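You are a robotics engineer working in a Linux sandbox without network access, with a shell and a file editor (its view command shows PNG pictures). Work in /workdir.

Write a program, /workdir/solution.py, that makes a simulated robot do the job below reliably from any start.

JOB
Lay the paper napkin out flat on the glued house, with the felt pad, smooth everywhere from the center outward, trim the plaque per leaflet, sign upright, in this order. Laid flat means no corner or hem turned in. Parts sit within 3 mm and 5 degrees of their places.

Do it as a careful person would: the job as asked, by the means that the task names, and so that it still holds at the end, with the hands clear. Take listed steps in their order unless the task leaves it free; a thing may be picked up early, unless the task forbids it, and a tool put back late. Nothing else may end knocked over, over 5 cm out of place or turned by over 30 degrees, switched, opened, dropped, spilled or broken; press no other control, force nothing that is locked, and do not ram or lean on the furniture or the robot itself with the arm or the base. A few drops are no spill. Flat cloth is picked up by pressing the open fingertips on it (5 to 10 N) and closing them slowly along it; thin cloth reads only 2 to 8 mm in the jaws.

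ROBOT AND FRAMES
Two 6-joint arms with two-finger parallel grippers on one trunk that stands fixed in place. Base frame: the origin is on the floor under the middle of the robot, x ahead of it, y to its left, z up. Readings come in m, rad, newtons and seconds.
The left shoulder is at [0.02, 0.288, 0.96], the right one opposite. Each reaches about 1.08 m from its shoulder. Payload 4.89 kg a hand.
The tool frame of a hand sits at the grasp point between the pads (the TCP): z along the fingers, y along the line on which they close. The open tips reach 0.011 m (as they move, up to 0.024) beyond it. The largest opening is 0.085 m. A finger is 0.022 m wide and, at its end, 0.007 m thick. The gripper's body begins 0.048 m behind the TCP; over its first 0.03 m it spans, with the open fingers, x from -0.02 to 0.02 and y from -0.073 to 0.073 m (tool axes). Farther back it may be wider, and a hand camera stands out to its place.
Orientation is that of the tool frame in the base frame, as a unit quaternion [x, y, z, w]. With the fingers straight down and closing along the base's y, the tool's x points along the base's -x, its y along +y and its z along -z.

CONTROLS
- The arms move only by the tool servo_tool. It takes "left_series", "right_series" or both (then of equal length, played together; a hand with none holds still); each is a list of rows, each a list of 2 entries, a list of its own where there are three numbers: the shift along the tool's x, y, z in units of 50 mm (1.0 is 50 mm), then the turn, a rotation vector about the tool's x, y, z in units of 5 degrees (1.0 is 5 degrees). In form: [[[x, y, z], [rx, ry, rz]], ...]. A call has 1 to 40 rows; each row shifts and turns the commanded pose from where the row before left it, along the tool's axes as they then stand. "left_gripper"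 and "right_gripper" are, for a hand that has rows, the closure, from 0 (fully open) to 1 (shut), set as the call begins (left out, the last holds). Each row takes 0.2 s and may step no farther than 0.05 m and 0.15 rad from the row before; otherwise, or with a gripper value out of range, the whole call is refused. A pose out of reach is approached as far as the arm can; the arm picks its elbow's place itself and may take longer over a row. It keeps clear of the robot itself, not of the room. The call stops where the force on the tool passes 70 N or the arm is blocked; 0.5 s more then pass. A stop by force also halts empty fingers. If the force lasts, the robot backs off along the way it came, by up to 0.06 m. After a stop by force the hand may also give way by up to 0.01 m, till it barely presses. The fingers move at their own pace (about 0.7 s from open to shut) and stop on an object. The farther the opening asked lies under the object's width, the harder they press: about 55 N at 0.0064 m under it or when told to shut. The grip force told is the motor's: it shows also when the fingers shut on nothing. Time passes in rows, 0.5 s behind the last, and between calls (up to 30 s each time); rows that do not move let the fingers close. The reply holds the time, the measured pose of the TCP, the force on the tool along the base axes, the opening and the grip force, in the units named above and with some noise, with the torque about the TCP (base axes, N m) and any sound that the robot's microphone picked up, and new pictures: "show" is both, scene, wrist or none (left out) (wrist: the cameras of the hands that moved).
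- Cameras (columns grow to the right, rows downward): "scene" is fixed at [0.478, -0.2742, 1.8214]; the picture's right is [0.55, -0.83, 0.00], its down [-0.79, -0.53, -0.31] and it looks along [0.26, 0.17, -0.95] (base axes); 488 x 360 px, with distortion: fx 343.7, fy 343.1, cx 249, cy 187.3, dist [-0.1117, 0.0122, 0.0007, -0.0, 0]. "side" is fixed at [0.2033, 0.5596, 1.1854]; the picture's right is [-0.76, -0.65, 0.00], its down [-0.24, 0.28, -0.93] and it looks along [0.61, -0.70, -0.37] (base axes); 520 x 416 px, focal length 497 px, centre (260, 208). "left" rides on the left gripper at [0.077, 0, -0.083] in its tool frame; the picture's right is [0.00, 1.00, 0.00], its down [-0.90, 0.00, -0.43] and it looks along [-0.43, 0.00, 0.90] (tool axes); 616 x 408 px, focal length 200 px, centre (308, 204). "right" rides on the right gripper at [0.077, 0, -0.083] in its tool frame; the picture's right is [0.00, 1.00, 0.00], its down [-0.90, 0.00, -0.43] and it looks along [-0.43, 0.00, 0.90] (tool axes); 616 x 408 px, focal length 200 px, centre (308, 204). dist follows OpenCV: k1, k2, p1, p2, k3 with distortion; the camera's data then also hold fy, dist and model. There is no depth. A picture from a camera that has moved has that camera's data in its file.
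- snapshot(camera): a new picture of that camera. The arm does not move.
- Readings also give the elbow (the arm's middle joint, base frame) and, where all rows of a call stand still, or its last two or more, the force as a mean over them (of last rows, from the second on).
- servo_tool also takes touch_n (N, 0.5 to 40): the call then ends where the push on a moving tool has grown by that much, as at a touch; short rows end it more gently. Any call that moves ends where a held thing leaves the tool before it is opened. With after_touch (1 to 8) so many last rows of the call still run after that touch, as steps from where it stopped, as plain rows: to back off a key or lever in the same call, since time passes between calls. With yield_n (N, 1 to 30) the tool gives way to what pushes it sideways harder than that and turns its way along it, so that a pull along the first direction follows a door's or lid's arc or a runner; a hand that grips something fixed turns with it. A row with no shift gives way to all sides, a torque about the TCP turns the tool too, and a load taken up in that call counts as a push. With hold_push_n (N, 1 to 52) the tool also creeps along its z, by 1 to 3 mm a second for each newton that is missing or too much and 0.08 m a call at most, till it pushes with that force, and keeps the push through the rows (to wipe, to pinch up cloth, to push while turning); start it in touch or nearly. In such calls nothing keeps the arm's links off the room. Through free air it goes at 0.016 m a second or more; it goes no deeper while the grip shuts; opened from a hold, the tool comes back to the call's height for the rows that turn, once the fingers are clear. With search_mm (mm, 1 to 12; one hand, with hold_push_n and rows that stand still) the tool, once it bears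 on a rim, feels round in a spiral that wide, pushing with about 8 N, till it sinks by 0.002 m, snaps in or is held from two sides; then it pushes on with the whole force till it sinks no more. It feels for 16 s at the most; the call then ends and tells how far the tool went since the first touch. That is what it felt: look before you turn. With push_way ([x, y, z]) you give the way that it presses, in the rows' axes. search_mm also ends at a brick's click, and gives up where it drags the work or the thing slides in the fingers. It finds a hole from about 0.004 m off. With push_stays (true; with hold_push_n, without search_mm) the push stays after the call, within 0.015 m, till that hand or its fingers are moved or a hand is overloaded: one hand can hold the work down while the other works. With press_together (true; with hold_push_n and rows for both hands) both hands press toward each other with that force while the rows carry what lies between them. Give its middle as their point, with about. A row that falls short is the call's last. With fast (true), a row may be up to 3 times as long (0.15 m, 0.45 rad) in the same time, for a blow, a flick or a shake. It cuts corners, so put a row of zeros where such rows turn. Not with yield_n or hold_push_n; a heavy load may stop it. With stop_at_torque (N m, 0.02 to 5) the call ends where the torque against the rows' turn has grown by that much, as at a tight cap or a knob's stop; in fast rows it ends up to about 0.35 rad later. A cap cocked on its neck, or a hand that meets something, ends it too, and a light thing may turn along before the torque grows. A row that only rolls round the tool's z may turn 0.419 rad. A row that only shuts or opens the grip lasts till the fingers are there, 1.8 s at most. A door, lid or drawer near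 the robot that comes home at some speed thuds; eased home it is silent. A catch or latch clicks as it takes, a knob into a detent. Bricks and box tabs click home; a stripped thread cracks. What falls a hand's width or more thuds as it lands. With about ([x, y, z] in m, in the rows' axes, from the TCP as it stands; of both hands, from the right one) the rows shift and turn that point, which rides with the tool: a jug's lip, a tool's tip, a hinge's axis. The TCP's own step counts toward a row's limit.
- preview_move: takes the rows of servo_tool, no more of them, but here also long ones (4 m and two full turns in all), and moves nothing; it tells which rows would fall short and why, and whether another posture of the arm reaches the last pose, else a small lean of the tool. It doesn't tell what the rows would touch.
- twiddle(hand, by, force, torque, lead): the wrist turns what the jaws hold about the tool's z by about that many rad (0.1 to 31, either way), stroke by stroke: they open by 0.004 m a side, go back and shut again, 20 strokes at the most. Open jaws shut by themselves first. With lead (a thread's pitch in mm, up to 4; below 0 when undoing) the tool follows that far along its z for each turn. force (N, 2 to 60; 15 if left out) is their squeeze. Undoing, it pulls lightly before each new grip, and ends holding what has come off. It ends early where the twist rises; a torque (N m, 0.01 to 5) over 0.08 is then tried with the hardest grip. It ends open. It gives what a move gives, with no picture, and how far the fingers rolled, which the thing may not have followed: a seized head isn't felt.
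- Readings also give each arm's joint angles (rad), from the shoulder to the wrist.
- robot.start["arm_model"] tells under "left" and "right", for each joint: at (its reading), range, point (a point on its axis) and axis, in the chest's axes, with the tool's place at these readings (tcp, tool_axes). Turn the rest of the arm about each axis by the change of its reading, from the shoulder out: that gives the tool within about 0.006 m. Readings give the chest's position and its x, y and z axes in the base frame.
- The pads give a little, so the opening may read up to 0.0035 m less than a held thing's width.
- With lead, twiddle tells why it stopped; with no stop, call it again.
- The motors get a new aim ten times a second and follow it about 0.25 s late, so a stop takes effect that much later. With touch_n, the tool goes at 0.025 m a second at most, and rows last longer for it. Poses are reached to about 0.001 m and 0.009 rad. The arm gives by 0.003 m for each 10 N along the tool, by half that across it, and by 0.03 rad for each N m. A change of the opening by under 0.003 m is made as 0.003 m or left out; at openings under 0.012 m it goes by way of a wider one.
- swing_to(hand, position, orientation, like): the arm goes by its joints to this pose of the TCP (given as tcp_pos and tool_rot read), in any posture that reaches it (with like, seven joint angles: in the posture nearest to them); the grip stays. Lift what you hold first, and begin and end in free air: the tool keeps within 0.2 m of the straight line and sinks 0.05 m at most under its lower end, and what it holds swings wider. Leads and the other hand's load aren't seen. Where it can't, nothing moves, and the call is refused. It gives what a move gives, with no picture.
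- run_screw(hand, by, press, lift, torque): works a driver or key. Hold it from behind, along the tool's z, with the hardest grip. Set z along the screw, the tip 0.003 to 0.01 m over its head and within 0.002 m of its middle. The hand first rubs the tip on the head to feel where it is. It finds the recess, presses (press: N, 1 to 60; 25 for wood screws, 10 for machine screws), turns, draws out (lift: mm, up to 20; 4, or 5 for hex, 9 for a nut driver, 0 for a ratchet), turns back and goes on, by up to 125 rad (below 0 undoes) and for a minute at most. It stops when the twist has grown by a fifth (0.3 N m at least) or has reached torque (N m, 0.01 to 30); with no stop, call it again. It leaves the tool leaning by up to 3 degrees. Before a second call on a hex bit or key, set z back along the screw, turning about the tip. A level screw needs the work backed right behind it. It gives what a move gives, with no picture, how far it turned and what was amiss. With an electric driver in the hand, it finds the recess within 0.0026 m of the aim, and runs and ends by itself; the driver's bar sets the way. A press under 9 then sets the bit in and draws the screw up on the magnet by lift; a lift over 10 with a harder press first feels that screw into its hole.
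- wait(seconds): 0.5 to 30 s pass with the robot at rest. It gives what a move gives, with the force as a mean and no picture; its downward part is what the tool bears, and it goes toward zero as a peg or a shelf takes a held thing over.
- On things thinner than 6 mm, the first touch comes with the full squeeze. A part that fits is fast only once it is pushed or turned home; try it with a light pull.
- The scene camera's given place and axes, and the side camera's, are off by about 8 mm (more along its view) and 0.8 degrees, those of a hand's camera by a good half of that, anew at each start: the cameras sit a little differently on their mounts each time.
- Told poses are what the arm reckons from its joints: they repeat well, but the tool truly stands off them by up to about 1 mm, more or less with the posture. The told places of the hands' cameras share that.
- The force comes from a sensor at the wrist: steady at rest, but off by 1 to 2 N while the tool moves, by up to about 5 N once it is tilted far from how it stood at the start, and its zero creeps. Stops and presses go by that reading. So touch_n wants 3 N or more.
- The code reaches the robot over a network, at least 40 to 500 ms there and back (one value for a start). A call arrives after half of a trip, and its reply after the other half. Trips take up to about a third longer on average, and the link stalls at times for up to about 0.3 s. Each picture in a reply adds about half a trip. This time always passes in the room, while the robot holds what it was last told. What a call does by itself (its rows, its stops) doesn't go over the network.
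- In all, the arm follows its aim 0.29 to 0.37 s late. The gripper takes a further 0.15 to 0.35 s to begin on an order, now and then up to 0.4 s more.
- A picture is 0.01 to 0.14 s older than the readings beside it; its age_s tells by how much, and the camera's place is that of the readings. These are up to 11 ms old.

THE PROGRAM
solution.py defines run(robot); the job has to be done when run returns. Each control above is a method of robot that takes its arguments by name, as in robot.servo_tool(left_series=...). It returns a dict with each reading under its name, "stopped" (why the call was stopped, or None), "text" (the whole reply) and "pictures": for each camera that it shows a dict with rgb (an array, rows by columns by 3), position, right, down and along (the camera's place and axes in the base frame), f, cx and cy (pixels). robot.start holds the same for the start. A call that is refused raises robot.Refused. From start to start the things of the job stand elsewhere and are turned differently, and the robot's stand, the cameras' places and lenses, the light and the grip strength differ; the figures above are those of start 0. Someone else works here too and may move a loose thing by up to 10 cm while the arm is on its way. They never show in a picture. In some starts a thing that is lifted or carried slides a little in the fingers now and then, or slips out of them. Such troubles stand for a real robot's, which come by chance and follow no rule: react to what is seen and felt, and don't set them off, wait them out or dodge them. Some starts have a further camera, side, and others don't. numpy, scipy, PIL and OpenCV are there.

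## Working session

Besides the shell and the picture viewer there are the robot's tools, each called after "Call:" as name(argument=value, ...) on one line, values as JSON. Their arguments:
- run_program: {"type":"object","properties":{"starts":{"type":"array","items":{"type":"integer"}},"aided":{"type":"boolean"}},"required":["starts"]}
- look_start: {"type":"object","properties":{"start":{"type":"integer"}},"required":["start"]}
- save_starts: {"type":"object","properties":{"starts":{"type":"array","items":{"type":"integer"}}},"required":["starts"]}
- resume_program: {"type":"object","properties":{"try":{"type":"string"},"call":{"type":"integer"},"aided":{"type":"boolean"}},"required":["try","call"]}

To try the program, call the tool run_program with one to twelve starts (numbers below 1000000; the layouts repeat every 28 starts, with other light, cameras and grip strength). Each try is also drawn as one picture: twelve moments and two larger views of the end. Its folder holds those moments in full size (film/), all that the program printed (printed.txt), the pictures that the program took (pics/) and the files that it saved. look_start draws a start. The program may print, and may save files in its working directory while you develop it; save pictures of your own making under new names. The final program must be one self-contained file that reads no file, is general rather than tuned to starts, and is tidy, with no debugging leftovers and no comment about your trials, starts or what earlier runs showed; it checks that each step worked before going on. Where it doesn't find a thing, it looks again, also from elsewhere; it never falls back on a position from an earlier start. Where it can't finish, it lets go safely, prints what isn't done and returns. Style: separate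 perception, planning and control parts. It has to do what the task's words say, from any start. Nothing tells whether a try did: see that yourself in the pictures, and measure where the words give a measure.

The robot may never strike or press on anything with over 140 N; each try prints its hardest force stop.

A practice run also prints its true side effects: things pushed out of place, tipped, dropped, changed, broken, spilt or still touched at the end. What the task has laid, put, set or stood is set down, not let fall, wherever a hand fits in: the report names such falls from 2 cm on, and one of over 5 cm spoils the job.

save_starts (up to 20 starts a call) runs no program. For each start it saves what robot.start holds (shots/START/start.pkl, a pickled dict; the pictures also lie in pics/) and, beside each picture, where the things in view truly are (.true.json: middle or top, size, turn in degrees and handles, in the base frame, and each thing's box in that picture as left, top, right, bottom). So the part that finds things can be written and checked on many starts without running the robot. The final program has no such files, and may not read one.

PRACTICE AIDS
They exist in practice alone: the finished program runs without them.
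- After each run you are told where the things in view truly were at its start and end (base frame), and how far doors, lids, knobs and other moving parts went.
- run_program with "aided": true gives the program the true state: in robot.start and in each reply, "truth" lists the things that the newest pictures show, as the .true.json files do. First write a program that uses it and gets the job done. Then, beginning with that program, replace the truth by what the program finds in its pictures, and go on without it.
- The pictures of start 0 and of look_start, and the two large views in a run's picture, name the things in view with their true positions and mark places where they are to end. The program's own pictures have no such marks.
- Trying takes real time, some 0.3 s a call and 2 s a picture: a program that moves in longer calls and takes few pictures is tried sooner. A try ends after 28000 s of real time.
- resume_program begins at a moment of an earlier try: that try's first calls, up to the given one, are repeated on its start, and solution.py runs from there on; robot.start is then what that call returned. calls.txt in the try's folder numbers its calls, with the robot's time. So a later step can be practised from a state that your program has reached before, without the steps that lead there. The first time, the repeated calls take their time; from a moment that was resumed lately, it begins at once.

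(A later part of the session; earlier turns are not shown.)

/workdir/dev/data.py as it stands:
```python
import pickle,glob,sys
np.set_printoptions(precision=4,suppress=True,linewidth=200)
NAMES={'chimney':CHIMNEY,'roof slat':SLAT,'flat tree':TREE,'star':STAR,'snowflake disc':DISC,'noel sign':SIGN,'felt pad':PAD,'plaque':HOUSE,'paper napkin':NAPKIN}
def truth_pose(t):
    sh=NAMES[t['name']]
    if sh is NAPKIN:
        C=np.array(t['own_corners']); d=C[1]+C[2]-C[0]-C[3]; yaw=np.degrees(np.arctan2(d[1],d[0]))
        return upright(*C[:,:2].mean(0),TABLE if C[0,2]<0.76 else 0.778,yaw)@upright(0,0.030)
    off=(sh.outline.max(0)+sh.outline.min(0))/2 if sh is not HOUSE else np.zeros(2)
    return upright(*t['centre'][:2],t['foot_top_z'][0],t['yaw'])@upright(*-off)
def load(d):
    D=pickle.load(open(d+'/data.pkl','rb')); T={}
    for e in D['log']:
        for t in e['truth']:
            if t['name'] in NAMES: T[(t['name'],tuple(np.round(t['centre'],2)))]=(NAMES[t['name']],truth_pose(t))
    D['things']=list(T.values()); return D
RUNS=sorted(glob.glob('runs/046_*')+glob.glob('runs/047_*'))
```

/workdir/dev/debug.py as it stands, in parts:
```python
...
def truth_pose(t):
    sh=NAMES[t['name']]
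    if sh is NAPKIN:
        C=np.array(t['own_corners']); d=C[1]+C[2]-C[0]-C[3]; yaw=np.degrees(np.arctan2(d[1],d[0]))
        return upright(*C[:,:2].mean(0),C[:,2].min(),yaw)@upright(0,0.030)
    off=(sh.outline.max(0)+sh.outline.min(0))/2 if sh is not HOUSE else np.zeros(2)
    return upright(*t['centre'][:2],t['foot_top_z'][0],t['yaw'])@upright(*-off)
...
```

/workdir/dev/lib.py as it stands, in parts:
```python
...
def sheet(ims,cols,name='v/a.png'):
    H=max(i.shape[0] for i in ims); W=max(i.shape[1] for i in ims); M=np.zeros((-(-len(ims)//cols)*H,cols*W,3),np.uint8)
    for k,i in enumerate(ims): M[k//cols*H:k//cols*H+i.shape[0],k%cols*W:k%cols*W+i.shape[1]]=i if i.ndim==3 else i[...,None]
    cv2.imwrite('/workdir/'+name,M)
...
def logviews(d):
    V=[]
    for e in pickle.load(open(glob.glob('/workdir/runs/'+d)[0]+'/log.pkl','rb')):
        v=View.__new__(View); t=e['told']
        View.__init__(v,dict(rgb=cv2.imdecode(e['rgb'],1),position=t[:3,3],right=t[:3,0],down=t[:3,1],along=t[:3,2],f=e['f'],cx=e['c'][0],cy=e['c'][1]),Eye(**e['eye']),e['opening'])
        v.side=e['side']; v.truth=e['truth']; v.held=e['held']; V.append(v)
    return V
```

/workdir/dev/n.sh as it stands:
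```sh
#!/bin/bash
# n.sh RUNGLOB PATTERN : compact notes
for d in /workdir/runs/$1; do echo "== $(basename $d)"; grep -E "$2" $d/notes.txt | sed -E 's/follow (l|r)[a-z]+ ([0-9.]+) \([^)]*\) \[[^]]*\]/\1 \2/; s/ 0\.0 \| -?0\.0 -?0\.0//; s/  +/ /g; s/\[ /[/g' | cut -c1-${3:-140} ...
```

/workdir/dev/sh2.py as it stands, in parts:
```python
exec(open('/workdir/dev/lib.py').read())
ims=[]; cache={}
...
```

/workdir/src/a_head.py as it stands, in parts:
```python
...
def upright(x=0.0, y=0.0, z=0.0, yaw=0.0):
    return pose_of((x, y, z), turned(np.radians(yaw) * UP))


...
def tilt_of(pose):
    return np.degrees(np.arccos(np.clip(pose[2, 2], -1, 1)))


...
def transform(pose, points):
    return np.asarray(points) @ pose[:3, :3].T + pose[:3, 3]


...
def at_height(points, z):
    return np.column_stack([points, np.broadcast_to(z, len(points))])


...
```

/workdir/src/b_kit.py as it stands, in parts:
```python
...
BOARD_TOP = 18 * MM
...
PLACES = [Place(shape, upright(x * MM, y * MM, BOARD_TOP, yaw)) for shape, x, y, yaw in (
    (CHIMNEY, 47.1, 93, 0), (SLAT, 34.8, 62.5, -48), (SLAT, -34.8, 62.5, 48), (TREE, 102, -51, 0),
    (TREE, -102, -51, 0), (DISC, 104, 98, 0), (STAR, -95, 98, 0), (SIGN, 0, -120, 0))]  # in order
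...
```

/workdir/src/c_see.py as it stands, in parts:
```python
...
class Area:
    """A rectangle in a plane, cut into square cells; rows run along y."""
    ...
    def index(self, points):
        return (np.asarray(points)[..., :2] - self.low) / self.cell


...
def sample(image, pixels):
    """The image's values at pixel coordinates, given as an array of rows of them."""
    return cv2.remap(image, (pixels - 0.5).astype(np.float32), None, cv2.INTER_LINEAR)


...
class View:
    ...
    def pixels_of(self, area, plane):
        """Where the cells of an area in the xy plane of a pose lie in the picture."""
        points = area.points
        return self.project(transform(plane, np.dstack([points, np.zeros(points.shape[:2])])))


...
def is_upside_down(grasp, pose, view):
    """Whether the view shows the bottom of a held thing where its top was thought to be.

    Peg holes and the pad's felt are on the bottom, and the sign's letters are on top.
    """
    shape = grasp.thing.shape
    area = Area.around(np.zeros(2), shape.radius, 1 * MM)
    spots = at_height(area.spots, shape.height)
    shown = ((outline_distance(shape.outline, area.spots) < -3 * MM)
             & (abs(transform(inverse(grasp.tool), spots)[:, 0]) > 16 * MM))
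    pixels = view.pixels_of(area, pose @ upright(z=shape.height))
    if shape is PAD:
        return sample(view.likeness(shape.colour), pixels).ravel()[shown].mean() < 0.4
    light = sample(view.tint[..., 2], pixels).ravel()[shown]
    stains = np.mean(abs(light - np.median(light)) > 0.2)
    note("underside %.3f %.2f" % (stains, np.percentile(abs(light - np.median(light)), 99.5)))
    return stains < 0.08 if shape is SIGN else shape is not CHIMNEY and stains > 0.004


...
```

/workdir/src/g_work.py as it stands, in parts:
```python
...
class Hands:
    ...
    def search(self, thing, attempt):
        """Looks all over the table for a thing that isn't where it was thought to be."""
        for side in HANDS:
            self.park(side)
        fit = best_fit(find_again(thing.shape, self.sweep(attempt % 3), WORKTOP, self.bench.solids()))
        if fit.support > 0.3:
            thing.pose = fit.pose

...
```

Call:
run_program(starts=[11,14,16,17,18,19,20,23,24,27,0,2], aided=true)

```text
start 11: the program ran to its end; ended at 640 s after 339 calls; force stops 0; side effects: trim star on the floor; picture: runs/081_start11/film.png
truly, at the start (base frame, m): paper napkin middle [0.732, 0.172, 0.741], its own corners [[0.664, 0.226, 0.74], [0.664, 0.118, 0.74], [0.772, 0.118, 0.74], [0.773, 0.226, 0.741]], 100% lying open; glued house top [0.781, -0.044, 0.778], turned -89.0 degrees; felt pad middle [0.904, 0.295, 0.759], turned -116.0 degrees; plaque middle [0.793, -0.044, 0.759], turned -89.0 degrees; roof slat middle [0.642, -0.283, 0.756], turned -102.0 degrees; roof slat middle [0.899, -0.447, 0.756], turned 148.0 degrees; chimney middle [0.679, -0.514, 0.755], turned -179.0 degrees; flat tree middle [0.772, -0.264, 0.753], turned -176.0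 degrees; flat tree middle [0.88, -0.253, 0.753], turned -179.0 degrees; star middle [0.645, -0.425, 0.75], turned -101.0 degrees; snowflake disc middle [0.664, 0.284, 0.75], turned -62.0 degrees; noel sign middle [0.71, -0.354, 0.75], turned 95.0 degrees; gold tree middle [0.677, 0.357, 0.772], turned 180.0 degrees; tiny house middle [0.677, 0.425, 0.773], turned -84.0 degrees
truly, at the end (base frame, m): paper napkin middle [0.732, 0.172, 0.741], its own corners [[0.664, 0.226, 0.74], [0.664, 0.118, 0.74], [0.772, 0.118, 0.74], [0.773, 0.226, 0.741]], 100% lying open; glued house top [0.781, -0.044, 0.778], turned -89.0 degrees; felt pad middle [0.904, 0.295, 0.759], turned -116.0 degrees; plaque middle [0.793, -0.044, 0.759], turned -89.0 degrees; roof slat middle [0.855, -0.007, 0.774], turned -41.0 degrees; roof slat middle [0.856, -0.077, 0.774], turned -136.0 degrees; chimney middle [0.887, -0.089, 0.773], turned -89.0 degrees; flat tree middle [0.745, -0.147, 0.771], turned -89.0 degrees; flat tree middle [0.741, 0.058, 0.771], turned -88.0 degrees; star middle [0.01, -0.604, 0.01], turned -70.0 degrees; snowflake disc middle [0.893, -0.145, 0.768], turned -29.0 degrees; noel sign middle [0.711, -0.354, 0.75], turned 94.0 degrees; tiny house middle [0.677, 0.425, 0.773], turned -84.0 degrees; favor base middle [0.675, 0.53, 0.753], turned -90.0 degrees; gold tree middle [0.677, 0.357, 0.772], turned 180.0 degrees
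test drop; trying again
test drop; trying again
test drop; trying again
the star was not found

start 14: the program ran to its end; ended at 1275 s after 589 calls; force stops 0; side effects: none; picture: runs/081_start14/film.png
truly, at the start (base frame, m): paper napkin middle [0.782, 0.172, 0.741], its own corners [[0.714, 0.226, 0.74], [0.714, 0.118, 0.74], [0.822, 0.118, 0.74], [0.822, 0.226, 0.741]], 100% lying open; glued house top [0.83, -0.031, 0.778], turned -88.0 degrees; felt pad middle [0.894, 0.315, 0.759], turned 139.0 degrees; plaque middle [0.842, -0.03, 0.759], turned -88.0 degrees; roof slat middle [0.688, -0.268, 0.756], turned -79.0 degrees; roof slat middle [0.82, -0.45, 0.756], turned -75.0 degrees; chimney middle [0.939, -0.277, 0.755], turned 137.0 degrees; flat tree middle [0.81, -0.29, 0.753], turned 170.0 degrees; flat tree middle [0.97, -0.483, 0.753], turned 124.0 degrees; star middle [0.931, -0.37, 0.75], turned -28.0 degrees; snowflake disc middle [0.786, 0.314, 0.75], turned 162.0 degrees; noel sign middle [0.743, -0.253, 0.75], turned 86.0 degrees; gold tree middle [0.727, 0.357, 0.772], turned -180.0 degrees; tiny house middle [0.727, 0.425, 0.773], turned -84.0 degrees; favor base middle [0.725, 0.53, 0.753], turned -90.0 degrees; white tray middle [0.89, 0.475, 0.751], turned -90.0 degrees
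truly, at the end (base frame, m): paper napkin middle [0.782, 0.172, 0.741], its own corners [[0.714, 0.226, 0.74], [0.714, 0.118, 0.74], [0.822, 0.118, 0.74], [0.822, 0.226, 0.741]], 100% lying open; glued house top [0.812, -0.027, 0.778], turned -86.0 degrees; felt pad middle [0.894, 0.315, 0.759], turned 139.0 degrees; plaque middle [0.824, -0.026, 0.759], turned -86.0 degrees; roof slat middle [0.888, -0.057, 0.774], turned -135.0 degrees; roof slat middle [0.884, 0.013, 0.774], turned -39.0 degrees; chimney middle [0.92, -0.067, 0.773], turned -85.0 degrees; flat tree middle [0.779, -0.13, 0.771], turned -87.0 degrees; flat tree middle [0.766, 0.073, 0.771], turned -86.0 degrees; star middle [0.914, 0.077, 0.768], turned 57.0 degrees; snowflake disc middle [0.928, -0.123, 0.768], turned 154.0 degrees; noel sign middle [0.704, -0.033, 0.768], turned -87.0 degrees; tiny house middle [0.727, 0.425, 0.773], turned -84.0 degrees; favor base middle [0.725, 0.53, 0.753], turned -90.0 degrees; gold tree middle [0.727, 0.357, 0.772], turned -180.0 degrees
test drop; trying again
test drop; trying again
test drop; trying again
test drop; trying again

start 16: the program ran to its end; ended at 256 s after 110 calls; force stops 0; side effects: none; picture: runs/081_start16/film.png
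truly, at the start (base frame, m): paper napkin middle [0.732, 0.222, 0.741], its own corners [[0.664, 0.276, 0.74], [0.664, 0.168, 0.74], [0.772, 0.168, 0.74], [0.773, 0.276, 0.741]], 100% lying open; glued house top [0.78, 0.024, 0.778], turned -90.0 degrees; felt pad middle [0.78, 0.349, 0.759], turned 2.0 degrees; plaque middle [0.792, 0.024, 0.759], turned -90.0 degrees; roof slat middle [0.626, -0.185, 0.756], turned 91.0 degrees; roof slat middle [0.639, -0.345, 0.756], turned -80.0 degrees; chimney middle [0.706, -0.467, 0.755], turned 84.0 degrees; flat tree middle [0.841, -0.239, 0.753], turned -54.0 degrees; flat tree middle [0.84, -0.392, 0.753], turned -154.0 degrees; star middle [0.718, -0.298, 0.75], turned 171.0 degrees; snowflake disc middle [0.647, 0.344, 0.75], turned 54.0 degrees; noel sign middle [0.69, -0.205, 0.75], turned -65.0 degrees; gold tree middle [0.677, 0.407, 0.772], turned 180.0 degrees
truly, at the end (base frame, m): paper napkin middle [0.732, 0.222, 0.741], its own corners [[0.664, 0.276, 0.74], [0.664, 0.168, 0.74], [0.772, 0.168, 0.74], [0.773, 0.276, 0.741]], 100% lying open; glued house top [0.78, 0.024, 0.778], turned -90.0 degrees; felt pad middle [0.78, 0.349, 0.759], turned 2.0 degrees; plaque middle [0.792, 0.024, 0.759], turned -90.0 degrees; roof slat middle [0.626, -0.185, 0.756], turned 91.0 degrees; roof slat middle [0.639, -0.345, 0.756], turned -80.0 degrees; chimney middle [0.979, 0.121, 0.755], turned 171.0 degrees; flat tree middle [0.841, -0.239, 0.753], turned -54.0 degrees; flat tree middle [0.84, -0.392, 0.753], turned -154.0 degrees; star middle [0.718, -0.298, 0.75], turned 171.0 degrees; snowflake disc middle [0.647, 0.344, 0.75], turned 54.0 degrees; noel sign middle [0.69, -0.205, 0.75], turned -65.0 degrees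; tiny house middle [0.677, 0.475, 0.773], turned -84.0 degrees; gold tree middle [0.677, 0.407, 0.772], turned 180.0 degrees; favor base middle [0.675, 0.58, 0.753], turned -90.0 degrees
test drop; trying again
test drop; trying again
there is no way to take the chimney

start 17: the program ran to its end; ended at 1336 s after 639 calls; force stops 0; side effects: none; picture: runs/081_start17/film.png
truly, at the start (base frame, m): paper napkin middle [0.732, 0.172, 0.741], its own corners [[0.664, 0.226, 0.74], [0.664, 0.118, 0.74], [0.772, 0.118, 0.74], [0.773, 0.226, 0.741]], 100% lying open; glued house top [0.756, -0.033, 0.778], turned -86.0 degrees; felt pad middle [0.832, 0.247, 0.759], turned 36.0 degrees; plaque middle [0.768, -0.032, 0.759], turned -86.0 degrees; roof slat middle [0.713, -0.252, 0.756], turned -112.0 degrees; roof slat middle [0.732, -0.51, 0.756], turned 154.0 degrees; chimney middle [0.661, -0.409, 0.755], turned -56.0 degrees; flat tree middle [0.819, -0.255, 0.753], turned -63.0 degrees; flat tree middle [0.751, -0.405, 0.753], turned 14.0 degrees; star middle [0.901, -0.395, 0.75], turned 70.0 degrees; snowflake disc middle [0.756, 0.26, 0.75], turned -127.0 degrees; noel sign middle [0.91, -0.255, 0.75], turned -100.0 degrees; gold tree middle [0.677, 0.357, 0.772], turned 180.0 degrees; tiny house middle [0.677, 0.425, 0.773], turned -84.0 degrees
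truly, at the end (base frame, m): paper napkin middle [0.732, 0.172, 0.741], its own corners [[0.664, 0.226, 0.74], [0.664, 0.118, 0.74], [0.772, 0.118, 0.74], [0.773, 0.226, 0.741]], 100% lying open; glued house top [0.757, -0.03, 0.778], turned -86.0 degrees; felt pad middle [0.832, 0.247, 0.759], turned 36.0 degrees; plaque middle [0.769, -0.029, 0.759], turned -86.0 degrees; roof slat middle [0.664, -0.267, 0.756], turned 0.0 degrees; roof slat middle [0.936, 0.199, 0.756], turned 0.0 degrees; chimney middle [0.865, -0.07, 0.773], turned -84.0 degrees; flat tree middle [0.818, -0.26, 0.753], turned -73.0 degrees; flat tree middle [0.751, -0.405, 0.753], turned 14.0 degrees; star middle [0.901, -0.395, 0.75], turned 70.0 degrees; snowflake disc middle [0.756, 0.26, 0.75], turned -127.0 degrees; noel sign middle [0.91, -0.255, 0.75], turned -100.0 degrees; tiny house middle [0.677, 0.425, 0.773], turned -84.0 degrees; favor base middle [0.675, 0.53, 0.753], turned -90.0 degrees; gold tree middle [0.677, 0.357, 0.772], turned 180.0 degrees
test drop; trying again
test drop; trying again
test drop; trying again
test drop; trying again
the roof slat slipped from the right hand; trying again
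the roof slat slipped from the right hand; trying again
the roof slat doesn't go into its place

start 18: the program ran to its end; ended at 625 s after 361 calls; force stops 0; side effects: none; picture: runs/081_start18/film.png
truly, at the start (base frame, m): paper napkin middle [0.732, 0.222, 0.741], its own corners [[0.664, 0.276, 0.74], [0.664, 0.168, 0.74], [0.772, 0.168, 0.74], [0.773, 0.276, 0.741]], 100% lying open; glued house top [0.774, 0.002, 0.778], turned -92.0 degrees; felt pad middle [0.903, 0.237, 0.759], turned 82.0 degrees; plaque middle [0.786, 0.001, 0.759], turned -92.0 degrees; roof slat middle [0.827, -0.396, 0.756], turned -76.0 degrees; roof slat middle [0.673, -0.38, 0.756], turned 87.0 degrees; chimney middle [0.648, -0.222, 0.755], turned 22.0 degrees; flat tree middle [0.839, -0.196, 0.753], turned -179.0 degrees; flat tree middle [0.739, -0.33, 0.753], turned 175.0 degrees; star middle [0.733, -0.428, 0.75], turned -38.0 degrees; snowflake disc middle [0.794, 0.311, 0.75], turned -27.0 degrees; noel sign middle [0.703, -0.218, 0.75], turned -88.0 degrees
truly, at the end (base frame, m): paper napkin middle [0.732, 0.222, 0.741], its own corners [[0.664, 0.276, 0.74], [0.664, 0.168, 0.74], [0.772, 0.168, 0.74], [0.773, 0.276, 0.741]], 100% lying open; glued house top [0.776, 0.002, 0.778], turned -92.0 degrees; felt pad middle [0.903, 0.237, 0.759], turned 82.0 degrees; plaque middle [0.788, 0.001, 0.759], turned -92.0 degrees; roof slat middle [0.852, 0.034, 0.774], turned -43.0 degrees; roof slat middle [0.849, -0.036, 0.774], turned -140.0 degrees; chimney middle [0.879, -0.049, 0.773], turned -93.0 degrees; flat tree middle [0.74, 0.105, 0.771], turned -92.0 degrees; flat tree middle [0.733, -0.099, 0.771], turned -92.0 degrees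; star middle [0.889, 0.095, 0.768], turned -20.0 degrees; snowflake disc middle [0.883, -0.106, 0.768], turned 88.0 degrees; noel sign middle [0.668, 0.006, 0.768], turned -92.0 degrees; tiny house middle [0.677, 0.475, 0.773], turned -84.0 degrees; gold tree middle [0.677, 0.407, 0.772], turned 180.0 degrees; favor base middle [0.675, 0.58, 0.753], turned -90.0 degrees
test drop; trying again
test drop; trying again
test drop; trying again

start 19: the program ran to its end; ended at 589 s after 312 calls; force stops 0; side effects: none; picture: runs/081_start19/film.png
truly, at the start (base frame, m): paper napkin middle [0.732, 0.222, 0.741], its own corners [[0.664, 0.276, 0.74], [0.664, 0.168, 0.74], [0.772, 0.168, 0.74], [0.773, 0.276, 0.741]], 100% lying open; glued house top [0.808, 0.004, 0.778], turned -89.0 degrees; felt pad middle [0.906, 0.236, 0.759], turned -81.0 degrees; plaque middle [0.82, 0.004, 0.759], turned -89.0 degrees; roof slat middle [0.643, -0.216, 0.756], turned -93.0 degrees; roof slat middle [0.67, -0.361, 0.756], turned -64.0 degrees; chimney middle [0.756, -0.289, 0.755], turned -68.0 degrees; flat tree middle [0.911, -0.372, 0.753], turned -95.0 degrees; flat tree middle [0.685, -0.477, 0.753], turned 105.0 degrees; star middle [0.715, -0.208, 0.75], turned 10.0 degrees; snowflake disc middle [0.711, 0.331, 0.75], turned -77.0 degrees; noel sign middle [0.866, -0.243, 0.75], turned -44.0 degrees; gold tree middle [0.677, 0.407, 0.772], turned 180.0 degrees
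truly, at the end (base frame, m): paper napkin middle [0.732, 0.222, 0.741], its own corners [[0.664, 0.276, 0.74], [0.664, 0.168, 0.74], [0.772, 0.168, 0.74], [0.773, 0.276, 0.741]], 100% lying open; glued house top [0.804, 0.007, 0.778], turned -89.0 degrees; felt pad middle [0.906, 0.236, 0.759], turned -81.0 degrees; plaque middle [0.816, 0.007, 0.759], turned -89.0 degrees; roof slat middle [0.879, -0.027, 0.774], turned -137.0 degrees; roof slat middle [0.878, 0.043, 0.774], turned -41.0 degrees; chimney middle [0.909, -0.038, 0.773], turned -89.0 degrees; flat tree middle [0.767, -0.095, 0.771], turned -89.0 degrees; flat tree middle [0.849, 0.007, 0.791], turned 89.0 degrees; star middle [0.716, -0.211, 0.75], turned 9.0 degrees; snowflake disc middle [0.711, 0.331, 0.75], turned -77.0 degrees; noel sign middle [0.866, -0.243, 0.75], turned -44.0 degrees; tiny house middle [0.677, 0.475, 0.773], turned -84.0 degrees; gold tree middle [0.677, 0.407, 0.772], turned 180.0 degrees; favor base middle [0.675, 0.58, 0.753], turned -90.0 degrees
truly, parts that move: iron heat dial turns from 0 (shut) to 270 (open) degrees: 0 at the start, 0 to 0 on the way, 0 at the end
test drop; trying again
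test drop; trying again
test drop; trying again
test drop; trying again
there is nowhere to put the tree

start 20: the program ran to its end; ended at 1468 s after 664 calls; force stops 0; side effects: none; picture: runs/081_start20/film.png
truly, at the start (base frame, m): paper napkin middle [0.732, 0.222, 0.741], its own corners [[0.664, 0.276, 0.74], [0.664, 0.168, 0.74], [0.772, 0.168, 0.74], [0.773, 0.276, 0.741]], 100% lying open; glued house top [0.805, 0.014, 0.778], turned -90.0 degrees; felt pad middle [0.9, 0.327, 0.759], turned 151.0 degrees; plaque middle [0.817, 0.014, 0.759], turned -90.0 degrees; roof slat middle [0.652, -0.228, 0.756], turned -97.0 degrees; roof slat middle [0.796, -0.47, 0.756], turned 31.0 degrees; chimney middle [0.78, -0.217, 0.755], turned 123.0 degrees; flat tree middle [0.873, -0.224, 0.753], turned 30.0 degrees; flat tree middle [0.855, -0.356, 0.753], turned -121.0 degrees; star middle [0.732, -0.365, 0.75], turned -21.0 degrees; snowflake disc middle [0.683, 0.348, 0.75], turned -62.0 degrees; noel sign middle [0.703, -0.24, 0.75], turned -80.0 degrees; gold tree middle [0.677, 0.407, 0.772], turned 180.0 degrees
truly, at the end (base frame, m): paper napkin middle [0.732, 0.222, 0.741], its own corners [[0.664, 0.276, 0.74], [0.664, 0.168, 0.74], [0.772, 0.168, 0.74], [0.773, 0.276, 0.741]], 100% lying open; glued house top [0.795, 0.009, 0.778], turned -90.0 degrees; felt pad middle [0.9, 0.327, 0.759], turned 151.0 degrees; plaque middle [0.807, 0.009, 0.759], turned -90.0 degrees; roof slat middle [0.869, -0.026, 0.774], turned -139.0 degrees; roof slat middle [0.869, 0.043, 0.782], turned 139.0 degrees; chimney middle [0.9, -0.037, 0.773], turned -90.0 degrees; flat tree middle [0.789, 0.096, 0.776], turned -133.0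 degrees; flat tree middle [0.757, -0.094, 0.771], turned -90.0 degrees; star middle [0.732, -0.365, 0.75], turned -21.0 degrees; snowflake disc middle [0.683, 0.348, 0.75], turned -62.0 degrees; noel sign middle [0.703, -0.24, 0.75], turned -80.0 degrees; tiny house middle [0.677, 0.475, 0.773], turned -84.0 degrees; gold tree middle [0.677, 0.407, 0.772], turned 180.0 degrees; favor base middle [0.675, 0.58, 0.753], turned -90.0 degrees
truly, parts that move: iron heat dial turns from 0 (shut) to 270 (open) degrees: 0 at the start, 0 to 0 on the way, 0 at the end
test drop; trying again
the chimney slipped from the left hand; trying again
test drop; trying again
the chimney slipped from the right hand; trying again
test drop; trying again
test drop; trying again
the tree slipped from the right hand; trying again
the tree was not found

start 23: the program ran to its end; ended at 1319 s after 664 calls; force stops 0; side effects: none; picture: runs/081_start23/film.png
truly, at the start (base frame, m): paper napkin middle [0.732, 0.222, 0.741], its own corners [[0.664, 0.276, 0.74], [0.664, 0.168, 0.74], [0.772, 0.168, 0.74], [0.773, 0.276, 0.741]], 100% lying open; glued house top [0.788, -0.004, 0.778], turned -85.0 degrees; felt pad middle [0.89, 0.228, 0.759], turned -131.0 degrees; plaque middle [0.8, -0.003, 0.759], turned -85.0 degrees; roof slat middle [0.642, -0.23, 0.756], turned -97.0 degrees; roof slat middle [0.793, -0.442, 0.756], turned -64.0 degrees; chimney middle [0.906, -0.272, 0.755], turned -162.0 degrees; flat tree middle [0.77, -0.236, 0.753], turned -174.0 degrees; flat tree middle [0.656, -0.351, 0.753], turned -1.0 degrees; star middle [0.775, -0.326, 0.75], turned 69.0 degrees; snowflake disc middle [0.717, 0.313, 0.75], turned 142.0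 degrees; noel sign middle [0.703, -0.24, 0.75], turned -85.0 degrees; gold tree middle [0.677, 0.407, 0.772], turned 180.0 degrees; tiny house middle [0.677, 0.475, 0.773], turned -84.0 degrees
truly, at the end (base frame, m): paper napkin middle [0.732, 0.222, 0.741], its own corners [[0.664, 0.276, 0.74], [0.664, 0.168, 0.74], [0.772, 0.168, 0.74], [0.773, 0.276, 0.741]], 100% lying open; glued house top [0.787, -0.004, 0.778], turned -86.0 degrees; felt pad middle [0.89, 0.228, 0.759], turned -131.0 degrees; plaque middle [0.799, -0.003, 0.759], turned -86.0 degrees; roof slat middle [0.864, -0.034, 0.774], turned -134.0 degrees; roof slat middle [0.858, 0.036, 0.774], turned -38.0 degrees; chimney middle [0.895, -0.044, 0.773], turned -85.0 degrees; flat tree middle [0.756, -0.109, 0.771], turned -86.0 degrees; flat tree middle [0.74, 0.095, 0.771], turned -86.0 degrees; star middle [0.887, 0.097, 0.768], turned 130.0 degrees; snowflake disc middle [0.904, -0.099, 0.768], turned -85.0 degrees; noel sign middle [0.679, -0.013, 0.768], turned -86.0 degrees; tiny house middle [0.677, 0.475, 0.773], turned -84.0 degrees; gold tree middle [0.677, 0.407, 0.772], turned 180.0 degrees; favor base middle [0.675, 0.58, 0.753], turned -90.0 degrees
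truly, parts that move: iron heat dial turns from 0 (shut) to 270 (open) degrees: 0 at the start, 0 to 0 on the way, 0 at the end
test drop; trying again
test drop; trying again
the roof slat slipped from the left hand; trying again
test drop; trying again
test drop; trying again
the roof slat slipped from the left hand; trying again

start 24: the program ran to its end; ended at 612 s after 315 calls; force stops 0; side effects: none; picture: runs/081_start24/film.png
truly, at the start (base frame, m): paper napkin middle [0.732, 0.172, 0.741], its own corners [[0.664, 0.226, 0.74], [0.664, 0.118, 0.74], [0.772, 0.118, 0.74], [0.773, 0.226, 0.741]], 100% lying open; glued house top [0.773, -0.037, 0.778], turned -85.0 degrees; felt pad middle [0.862, 0.278, 0.759], turned 92.0 degrees; plaque middle [0.785, -0.036, 0.759], turned -85.0 degrees; roof slat middle [0.657, -0.26, 0.756], turned -90.0 degrees; roof slat middle [0.711, -0.385, 0.756], turned -160.0 degrees; chimney middle [0.654, -0.476, 0.755], turned 3.0 degrees; flat tree middle [0.74, -0.275, 0.753], turned 106.0 degrees; flat tree middle [0.907, -0.279, 0.753], turned -114.0 degrees; star middle [0.9, -0.371, 0.75], turned 54.0 degrees; snowflake disc middle [0.729, 0.298, 0.75], turned 67.0 degrees; noel sign middle [0.774, -0.489, 0.75], turned -103.0 degrees; gold tree middle [0.677, 0.357, 0.772], turned 180.0 degrees; tiny house middle [0.677, 0.425, 0.773], turned -84.0 degrees
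truly, at the end (base frame, m): paper napkin middle [0.732, 0.172, 0.741], its own corners [[0.664, 0.226, 0.74], [0.664, 0.118, 0.74], [0.772, 0.118, 0.74], [0.773, 0.226, 0.741]], 100% lying open; glued house top [0.773, -0.037, 0.778], turned -85.0 degrees; felt pad middle [0.862, 0.278, 0.759], turned 92.0 degrees; plaque middle [0.785, -0.036, 0.759], turned -85.0 degrees; roof slat middle [0.657, -0.26, 0.756], turned -90.0 degrees; roof slat middle [0.802, -0.107, 0.765], turned -176.0 degrees; chimney middle [0.881, -0.074, 0.773], turned -87.0 degrees; flat tree middle [0.739, -0.275, 0.753], turned 106.0 degrees; flat tree middle [0.907, -0.279, 0.753], turned -114.0 degrees; star middle [0.9, -0.371, 0.75], turned 54.0 degrees; snowflake disc middle [0.729, 0.298, 0.75], turned 67.0 degrees; noel sign middle [0.774, -0.489, 0.75], turned -103.0 degrees; tiny house middle [0.677, 0.425, 0.773], turned -84.0 degrees; favor base middle [0.675, 0.53, 0.753], turned -90.0 degrees; gold tree middle [0.677, 0.357, 0.772], turned 180.0 degrees
test drop; trying again
test drop; trying again
test drop; trying again
test drop; trying again
the roof slat could not be taken

start 27: the program ran to its end; ended at 369 s after 191 calls; force stops 0; side effects: none; picture: runs/081_start27/film.png
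truly, at the start (base frame, m): paper napkin middle [0.732, 0.222, 0.741], its own corners [[0.664, 0.276, 0.74], [0.664, 0.168, 0.74], [0.772, 0.168, 0.74], [0.773, 0.276, 0.741]], 100% lying open; glued house top [0.786, -0.003, 0.778], turned -95.0 degrees; felt pad middle [0.889, 0.345, 0.759], turned 57.0 degrees; plaque middle [0.798, -0.004, 0.759], turned -95.0 degrees; roof slat middle [0.683, -0.464, 0.756], turned -161.0 degrees; roof slat middle [0.752, -0.368, 0.756], turned 0.0 degrees; chimney middle [0.882, -0.224, 0.755], turned 161.0 degrees; flat tree middle [0.781, -0.229, 0.753], turned -2.0 degrees; flat tree middle [0.826, -0.438, 0.753], turned -176.0 degrees; star middle [0.63, -0.236, 0.75], turned -8.0 degrees; snowflake disc middle [0.785, 0.365, 0.75], turned -49.0 degrees; noel sign middle [0.714, -0.255, 0.75], turned -102.0 degrees; gold tree middle [0.677, 0.407, 0.772], turned 180.0 degrees; tiny house middle [0.677, 0.475, 0.773], turned -84.0 degrees
truly, at the end (base frame, m): paper napkin middle [0.732, 0.222, 0.741], its own corners [[0.664, 0.276, 0.74], [0.664, 0.168, 0.74], [0.772, 0.168, 0.74], [0.773, 0.276, 0.741]], 100% lying open; glued house top [0.786, -0.003, 0.778], turned -95.0 degrees; felt pad middle [0.889, 0.345, 0.759], turned 57.0 degrees; plaque middle [0.798, -0.004, 0.759], turned -95.0 degrees; roof slat middle [0.683, -0.464, 0.756], turned -161.0 degrees; roof slat middle [0.752, -0.368, 0.756], turned 0.0 degrees; chimney middle [0.78, -0.089, 0.773], turned -97.0 degrees; flat tree middle [0.781, -0.229, 0.753], turned -2.0 degrees; flat tree middle [0.826, -0.438, 0.753], turned -176.0 degrees; star middle [0.63, -0.236, 0.75], turned -8.0 degrees; snowflake disc middle [0.785, 0.365, 0.75], turned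 -49.0 degrees; noel sign middle [0.714, -0.255, 0.75], turned -102.0 degrees; tiny house middle [0.677, 0.475, 0.773], turned -84.0 degrees; gold tree middle [0.677, 0.407, 0.772], turned 180.0 degrees; favor base middle [0.675, 0.58, 0.753], turned -90.0 degrees
the chimney slipped from the right hand; trying again
the chimney slipped from the right hand; trying again
test drop; trying again
test drop; trying again
test drop; trying again
things keep slipping

start 0: the program ran to its end; ended at 903 s after 469 calls; force stops 0; side effects: trim tree r on the floor; picture: runs/081_start0/film.png
truly, at the start (base frame, m): paper napkin middle [0.732, 0.122, 0.741], its own corners [[0.664, 0.176, 0.74], [0.664, 0.068, 0.74], [0.772, 0.068, 0.74], [0.772, 0.176, 0.741]], 100% lying open; glued house top [0.809, -0.078, 0.778], turned -92.0 degrees; felt pad middle [0.817, 0.26, 0.759], turned 142.0 degrees; plaque middle [0.821, -0.078, 0.759], turned -92.0 degrees; roof slat middle [0.624, -0.313, 0.756], turned -74.0 degrees; roof slat middle [0.675, -0.582, 0.756], turned -158.0 degrees; chimney middle [0.959, -0.334, 0.755], turned -16.0 degrees; flat tree middle [0.78, -0.322, 0.753], turned -85.0 degrees; flat tree middle [0.745, -0.435, 0.753], turned 5.0 degrees; star middle [0.889, -0.495, 0.75], turned -143.0 degrees; snowflake disc middle [0.628, 0.052, 0.75], turned 174.0 degrees; noel sign middle [0.696, -0.305, 0.75], turned 103.0 degrees; gold tree middle [0.677, 0.307, 0.772], turned -180.0 degrees; tiny house middle [0.677, 0.375, 0.773], turned -84.0 degrees
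truly, at the end (base frame, m): paper napkin middle [0.732, 0.122, 0.741], its own corners [[0.664, 0.176, 0.74], [0.664, 0.068, 0.74], [0.772, 0.068, 0.74], [0.772, 0.176, 0.741]], 100% lying open; glued house top [0.78, -0.077, 0.778], turned -92.0 degrees; felt pad middle [0.817, 0.26, 0.759], turned 142.0 degrees; plaque middle [0.792, -0.078, 0.759], turned -92.0 degrees; roof slat middle [0.853, -0.119, 0.782], turned 40.0 degrees; roof slat middle [0.855, -0.045, 0.774], turned -45.0 degrees; chimney middle [0.882, -0.129, 0.773], turned -92.0 degrees; flat tree middle [0.737, -0.177, 0.771], turned -92.0 degrees; flat tree middle [-0.354, -0.329, 0.018], turned -161.0 degrees; star middle [0.889, -0.495, 0.75], turned -143.0 degrees; snowflake disc middle [0.628, 0.052, 0.75], turned 174.0 degrees; noel sign middle [0.696, -0.305, 0.75], turned 103.0 degrees; favor base middle [0.675, 0.48, 0.753], turned -90.0 degrees; tiny house middle [0.677, 0.375, 0.773], turned -84.0 degrees; gold tree middle [0.677, 0.307, 0.772], turned -180.0 degrees
test drop; trying again
test drop; trying again
test drop; trying again
test drop; trying again
the tree slipped from the right hand; trying again
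the tree was not found

start 2: the program ran to its end; ended at 640 s after 284 calls; force stops 0; side effects: none; picture: runs/081_start2/film.png
truly, at the start (base frame, m): paper napkin middle [0.732, 0.222, 0.741], its own corners [[0.664, 0.276, 0.74], [0.664, 0.168, 0.74], [0.772, 0.168, 0.74], [0.772, 0.276, 0.741]], 100% lying open; glued house top [0.861, 0.005, 0.778], turned 2.0 degrees; felt pad middle [0.896, 0.276, 0.759], turned 34.0 degrees; plaque middle [0.861, 0.017, 0.759], turned 2.0 degrees; roof slat middle [0.678, -0.089, 0.756], turned -69.0 degrees; roof slat middle [0.813, -0.239, 0.756], turned -81.0 degrees; chimney middle [0.803, -0.345, 0.755], turned 107.0 degrees; flat tree middle [0.714, -0.216, 0.753], turned 178.0 degrees; flat tree middle [0.994, -0.256, 0.753], turned -16.0 degrees; star middle [0.859, -0.421, 0.75], turned -19.0 degrees; snowflake disc middle [0.621, 0.188, 0.75], turned -41.0 degrees; noel sign middle [0.691, -0.432, 0.75], turned 131.0 degrees; gold tree middle [0.677, 0.407, 0.772], turned -180.0 degrees
truly, at the end (base frame, m): paper napkin middle [0.732, 0.222, 0.741], its own corners [[0.664, 0.276, 0.74], [0.664, 0.168, 0.74], [0.772, 0.168, 0.74], [0.772, 0.276, 0.741]], 100% lying open; glued house top [0.84, 0.007, 0.778], turned 1.0 degrees; felt pad middle [0.896, 0.276, 0.759], turned 34.0 degrees; plaque middle [0.84, 0.019, 0.759], turned 1.0 degrees; roof slat middle [0.762, -0.337, 0.747], turned -174.0 degrees; roof slat middle [0.813, -0.239, 0.756], turned -81.0 degrees; chimney middle [0.885, 0.112, 0.773], turned 1.0 degrees; flat tree middle [0.714, -0.216, 0.753], turned 178.0 degrees; flat tree middle [0.994, -0.256, 0.753], turned -16.0 degrees; star middle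 [0.859, -0.421, 0.75], turned -19.0 degrees; snowflake disc middle [0.621, 0.188, 0.75], turned -41.0 degrees; noel sign middle [0.691, -0.432, 0.75], turned 131.0 degrees; tiny house middle [0.677, 0.475, 0.773], turned -84.0 degrees; gold tree middle [0.677, 0.407, 0.772], turned -180.0 degrees; favor base middle [0.675, 0.58, 0.753], turned -90.0 degrees; iron heat dial middle [0.42, -0.865, 0.994], turned to 0.0 degrees (shut 0.0, open 270.0)
truly, parts that move: iron heat dial turns from 0 (shut) to 270 (open) degrees: 0 at the start, 0 to 0 on the way, 0 at the end
test drop; trying again
test drop; trying again
test drop; trying again
there is nowhere to put the roof slat
```

```bash
cd /workdir; dev/n.sh '081_*' 'underside' 60 | sed -E 's/^ *[0-9]+ //; s/underside //' | tr '\n' ';' | sed 's/== 081_start/\n/g'; echo; dev/n.sh '081_start11' '.' 130 | awk '/fetch star/,0' | head -22; dev/n.sh '081_start0' '.' 130 | grep -B8 -A3 'SLIP the tree'
```

```text
0;p50 0.360 0.43;p68 0.153 0.57;
11;
14;p47 0.601 0.65;p65 0.297 0.56;p85 0.156 0.88;
16;p28 0.199 0.38;
17;p40 0.466 1.04;p61 0.325 0.84;p83 0.296 0.71;p104 0.102 0.34;
18;p40 0.521 1.10;
19;p29 0.190 0.54;
2;p34 0.168 0.60;p58 0.098 0.52;p76 0.198 0.46;
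20;p28 0.099 0.25;p50 0.127 0.47;p77 0.020 0.22;p90 0.157 0.55;
23;p41 0.476 1.02;p81 0.085 0.33;p124 0.110 1.19;
24;p35 0.329 0.46;p48 0.025 0.27;
27;p35 0.411 0.76;p48 0.376 0.75;
 464 p70 fetch star ('right', Grip(x=0, y=4, yaw=90, width=49.5, tips=4, cost=0.0), 'lean -16 cost 1.1') 
 467 p71 there star 0.78 (-0.0 0.7 0.2) [2.1 -0.0 0.0 yaw-0.4 tilt0]
 471 p72 there star 0.83 (-0.2 -0.1 0.1) [2.0 -0.2 0.0 yaw-0.3 tilt0]
 474 p72 grip 0.0491 42.8 [-0.1 -0.6 -0.1] rot0.2 F[-0.3 0. -0.8] 
 476 p73 held star 0.76 0.78 (-1.0 -0.1 -0.0 | -0.0 -0.0 -0.7) (-1.1 -1.7 -3.3 | -0.2 -0.2 -0.4)
 476 p73 true [1.5 0.4 0.2 yaw0.0 tilt0]
 484 p73 THUD
 484 p73 DROPPED star
 484 p73 SLIP test drop
 491 p74 again star []
 513 p80 again star []
 520 p81 again star []
 542 p87 again star []
 550 p88 again star []
 573 p94 again star []
 580 p95 again star []
 602 p101 again star []
 609 p102 again star []
 631 p108 again star []
 631 p108 TROUBLE the star was not found
 691 p94 there tree 0.64 (0.1 -0.2 0.0) [0.8 0.6 0.0 yaw-0.2 tilt0]
 693 p94 grip 0.0381 54.7 [-0.3 -0.7 0.3] rot0.3 F[-0.9 0.4 0.2] 
 695 p95 held tree 0.61 0.67 (-1.1 -0.7 -0.1 | -0.0 0.0 -0.3) (-1.0 0.5 -1.9 | 1.1 -0.1 -0.3)
 695 p95 true [0.7 1.2 0.0 yaw-0.4 tilt0]
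 702 p96 held tree 0.85 0.87 (0.1 0.3 -0.0 | 0.0 -0.0 -5.4) (0.2 0.7 -0.5 | 0.7 -0.4 -5.4)
 702 p96 true [1.0 0.1 -0.1 yaw0.2 tilt1]
 702 p96 near 0.59 (0.1 -1.0 0.2)
 712 p96 THUD
 712 p96 SLIP the tree slipped from the right hand
 715 p96 THUD
 726 p97 again tree []
 746 p103 again tree [('0.53 t0', '[-0.6 0.4 0.0 yaw-1.2 tilt0]')]
```

```bash
cd /workdir && for s in 17 20 23 27; do echo == $s; grep -v ' true \| there \|again\|upset' runs/081_start$s/notes.txt | grep -B3 'SLIP the' | sed -E 's/stopped in //; s/; the commanded.*//; s/ \| -?0\.0 -?0\.0//g; s/  +/ /g' | grep -v '^--' | cut -c1-105; done; tail -n 400 runs/081_start11/calls.txt | awk '$2>474 && $2<487' | tr '\n' ';'
```

```text
== 17
 839 p106 fetch roof slat ('right', Grip(x=35, y=0, yaw=0, width=14, tips=22.5, cost=1.1666666666666667),
 846 p108 grip 0.0139 44.8 [0.3 0.2 0.2] rot0.4 F[-1.8 1.3 0.5] 
 848 p108 STOP row 3 (right hand): the held thing left the tool
 848 p108 SLIP the roof slat slipped from the right hand
1036 p128 fetch roof slat ('right', Grip(x=35, y=0, yaw=0, width=14, tips=22.5, cost=1.1666666666666667),
1043 p130 grip 0.0139 44.7 [ 0.2 -0.2 -0.5] rot0.5 F[-1.9 1.4 0.3] 
1044 p130 STOP row 3 (right hand): the held thing left the tool
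1044 p130 SLIP the roof slat slipped from the right hand
== 20
 144 p28 underside 0.099 0.25
 149 p28 passed 0.022 [-0.1 0.3 0.5] rot0.4 F[-0.1 1.6 0.2] 0.0299
 164 p28 STOP row 18 (left hand): the held thing left the tool
 164 p28 SLIP the chimney slipped from the left hand
 250 p42 held chimney 0.95 0.94 (0.0 2.1 -1.9 | -0.5 -0.0 0.0) (1.0 1.9 -1.8 | -0.6 -0.3 -0.3)
 250 p42 pass right -11.549999999999999 0 [ 772.7 -213.7 834.2]
 252 p42 STOP row 2 (right hand): the held thing left the tool
 252 p42 SLIP the chimney slipped from the right hand
1228 p135 grip 0.0381 42.5 [-0.2 0.3 0.5] rot0.4 F[-0.2 0. 1.2] 
1230 p136 held tree 0.49 0.54 (1.4 -0.3 -0.1 0.5) (1.4 0.7 -1.4 | 0.6 0.1 0.5)
1237 p136 STOP row 18 (right hand): the held thing left the tool
1237 p136 SLIP the tree slipped from the right hand
== 23
 274 p45 grip 0.0141 34.4 [ 0.3 -0.1 0.6] rot0.5 F[-1.2 -0.5 1.5] 
 276 p46 held roof slat 0.96 0.96 (0.9 0.4 0.0 -0.0) (0.8 0.4 0.3 | -0.1 0.8 -0.0)
 279 p46 STOP row 4 (left hand): the held thing left the tool
 279 p46 SLIP the roof slat slipped from the left hand
 944 p116 follow left 0.67 (0.1 -0.5 0.0 0.1) [-2.0 -0.2 0.0 yaw0.4 tilt0] nap d[-228.9 -35.9] rot-4 L[0 
 944 p116 held roof slat 0.77 0.98 (-1.8 1.2 -0.1 | -0.1 0.1 2.1) (-0.6 -0.5 -3.2 | -0.9 1.5 0.3)
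 946 p116 STOP row 6 (left hand): the held thing left the tool
 946 p116 SLIP the roof slat slipped from the left hand
== 27
 79 p19 grip 0.022 42.7 [-0.2 -1.2 -0.5] rot0.3 F[-0.3 -0.2 -0.5] 
 80 p20 held chimney 0.88 0.90 (-0.7 2.5 -0.0 -0.2) (-0.6 3.9 -1.5 | 0.7 -0.1 -0.2)
 86 p20 STOP row 15 (right hand): the held thing left the tool
 86 p20 SLIP the chimney slipped from the right hand
 116 p27 held chimney 0.98 0.99 (0.0 0.6 0.7 | -0.4 0.0 -0.0) (-0.0 0.6 0.6 | -0.5 0.1 -0.5)
 116 p27 pass right -23.099999999999998 0 [709.1 191.4 835.7]
 118 p27 STOP row 3 (right hand): the held thing left the tool
 118 p27 SLIP the chimney slipped from the right hand
249 474.4 s servo_tool;250 476.0 s servo_tool;251 476.3 s snapshot;252 478.9 s servo_tool;253 481.1 s servo_tool;254 483.8 s servo_tool;255 485.8 s servo_tool;
```

```bash
cd /workdir && cat > dev/ins.py <<'E'
import glob,re,sys,collections
R=collections.defaultdict(list)
for g in sys.argv[1:]:
  for f in sorted(glob.glob('/workdir/runs/%s/notes.txt'%g)):
    cur=None; seq=[]
    for l in open(f):
        m=re.search(r' held (\w+)',l)
        if m: cur=m.group(1)
        m=re.search(r' (touch|press \{.*?\}) \[([^\]]*)\] rot\S+ F\[([^\]]*)\]',l)
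        if m:
            z=float(m.group(2).split()[2]); k=m.group(1)
            if k=='touch': seq=['%.0f'%z]; R[cur].append(seq)
            else: seq.append('%.0f'%z)
for k,v in R.items(): print(k,len(v),dict(collections.Counter('>'.join(s) for s in v).most_common(14)))
E
python3 dev/ins.py '081*' '07[6-9]*'; cat > /tmp/p.py <<'E'
exec(open('/workdir/dev/lib.py').read())
V=logviews('081_start18'); ims=[]
for v in V[6:16]:
    P=truth_pose([t for t in v.truth if t['name']=='plaque'][0])
    if tilt_of(v.tool)>170 and len(ims)<1:
        a=Area((-.14,-.145),(.14,.145),.0004); im=np.ascontiguousarray(sample(v.rgb,v.pixels_of(a,P@upright(z=BOARD_TOP+.006)))[...,::-1]).astype(np.uint8)
        for p in PLACES: cv2.polylines(im,[np.int32(a.index(transform(p.pose,at_height(p.shape.outline,0))))],True,(0,0,255),1)
        ims.append(im[::-1])
sheet(ims,1)
E
python3 /tmp/p.py
```

```text
chimney 10 {'0>-0': 2, '-0>-0': 2, '6>-0': 2, '11>11>2': 1, '0>0': 1, '0>-2': 1, '7>7>-0': 1}
roof 40 {'8>8>8': 6, '7>7>7': 4, '8>8>-0': 3, '16>16>16': 2, '15>15>15': 2, '8>8>7': 2, '5>4>4': 1, '7>-0': 1, '6>-1': 1, '5>-3': 1, '10>9>2': 1, '11>8>8': 1, '17>17>17': 1, '11>11>11': 1}
tree 14 {'0>-0': 3, '1>-0': 2, '0>-1': 1, '0>-2': 1, '6>-0': 1, '1>0': 1, '7>0': 1, '8>8>8': 1, '7>7>7': 1, '7>7>-0': 1, '-0>-0': 1}
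snowflake 4 {'7>7>-0': 1, '8>8>-0': 1, '8>7>-0': 1, '8>-0': 1}
star 3 {'8>8>-0': 1, '6>-0': 1, '6>-1': 1}
sign 3 {'8>8>-0': 1, '7>1': 1, '8>8>-1': 1}
```

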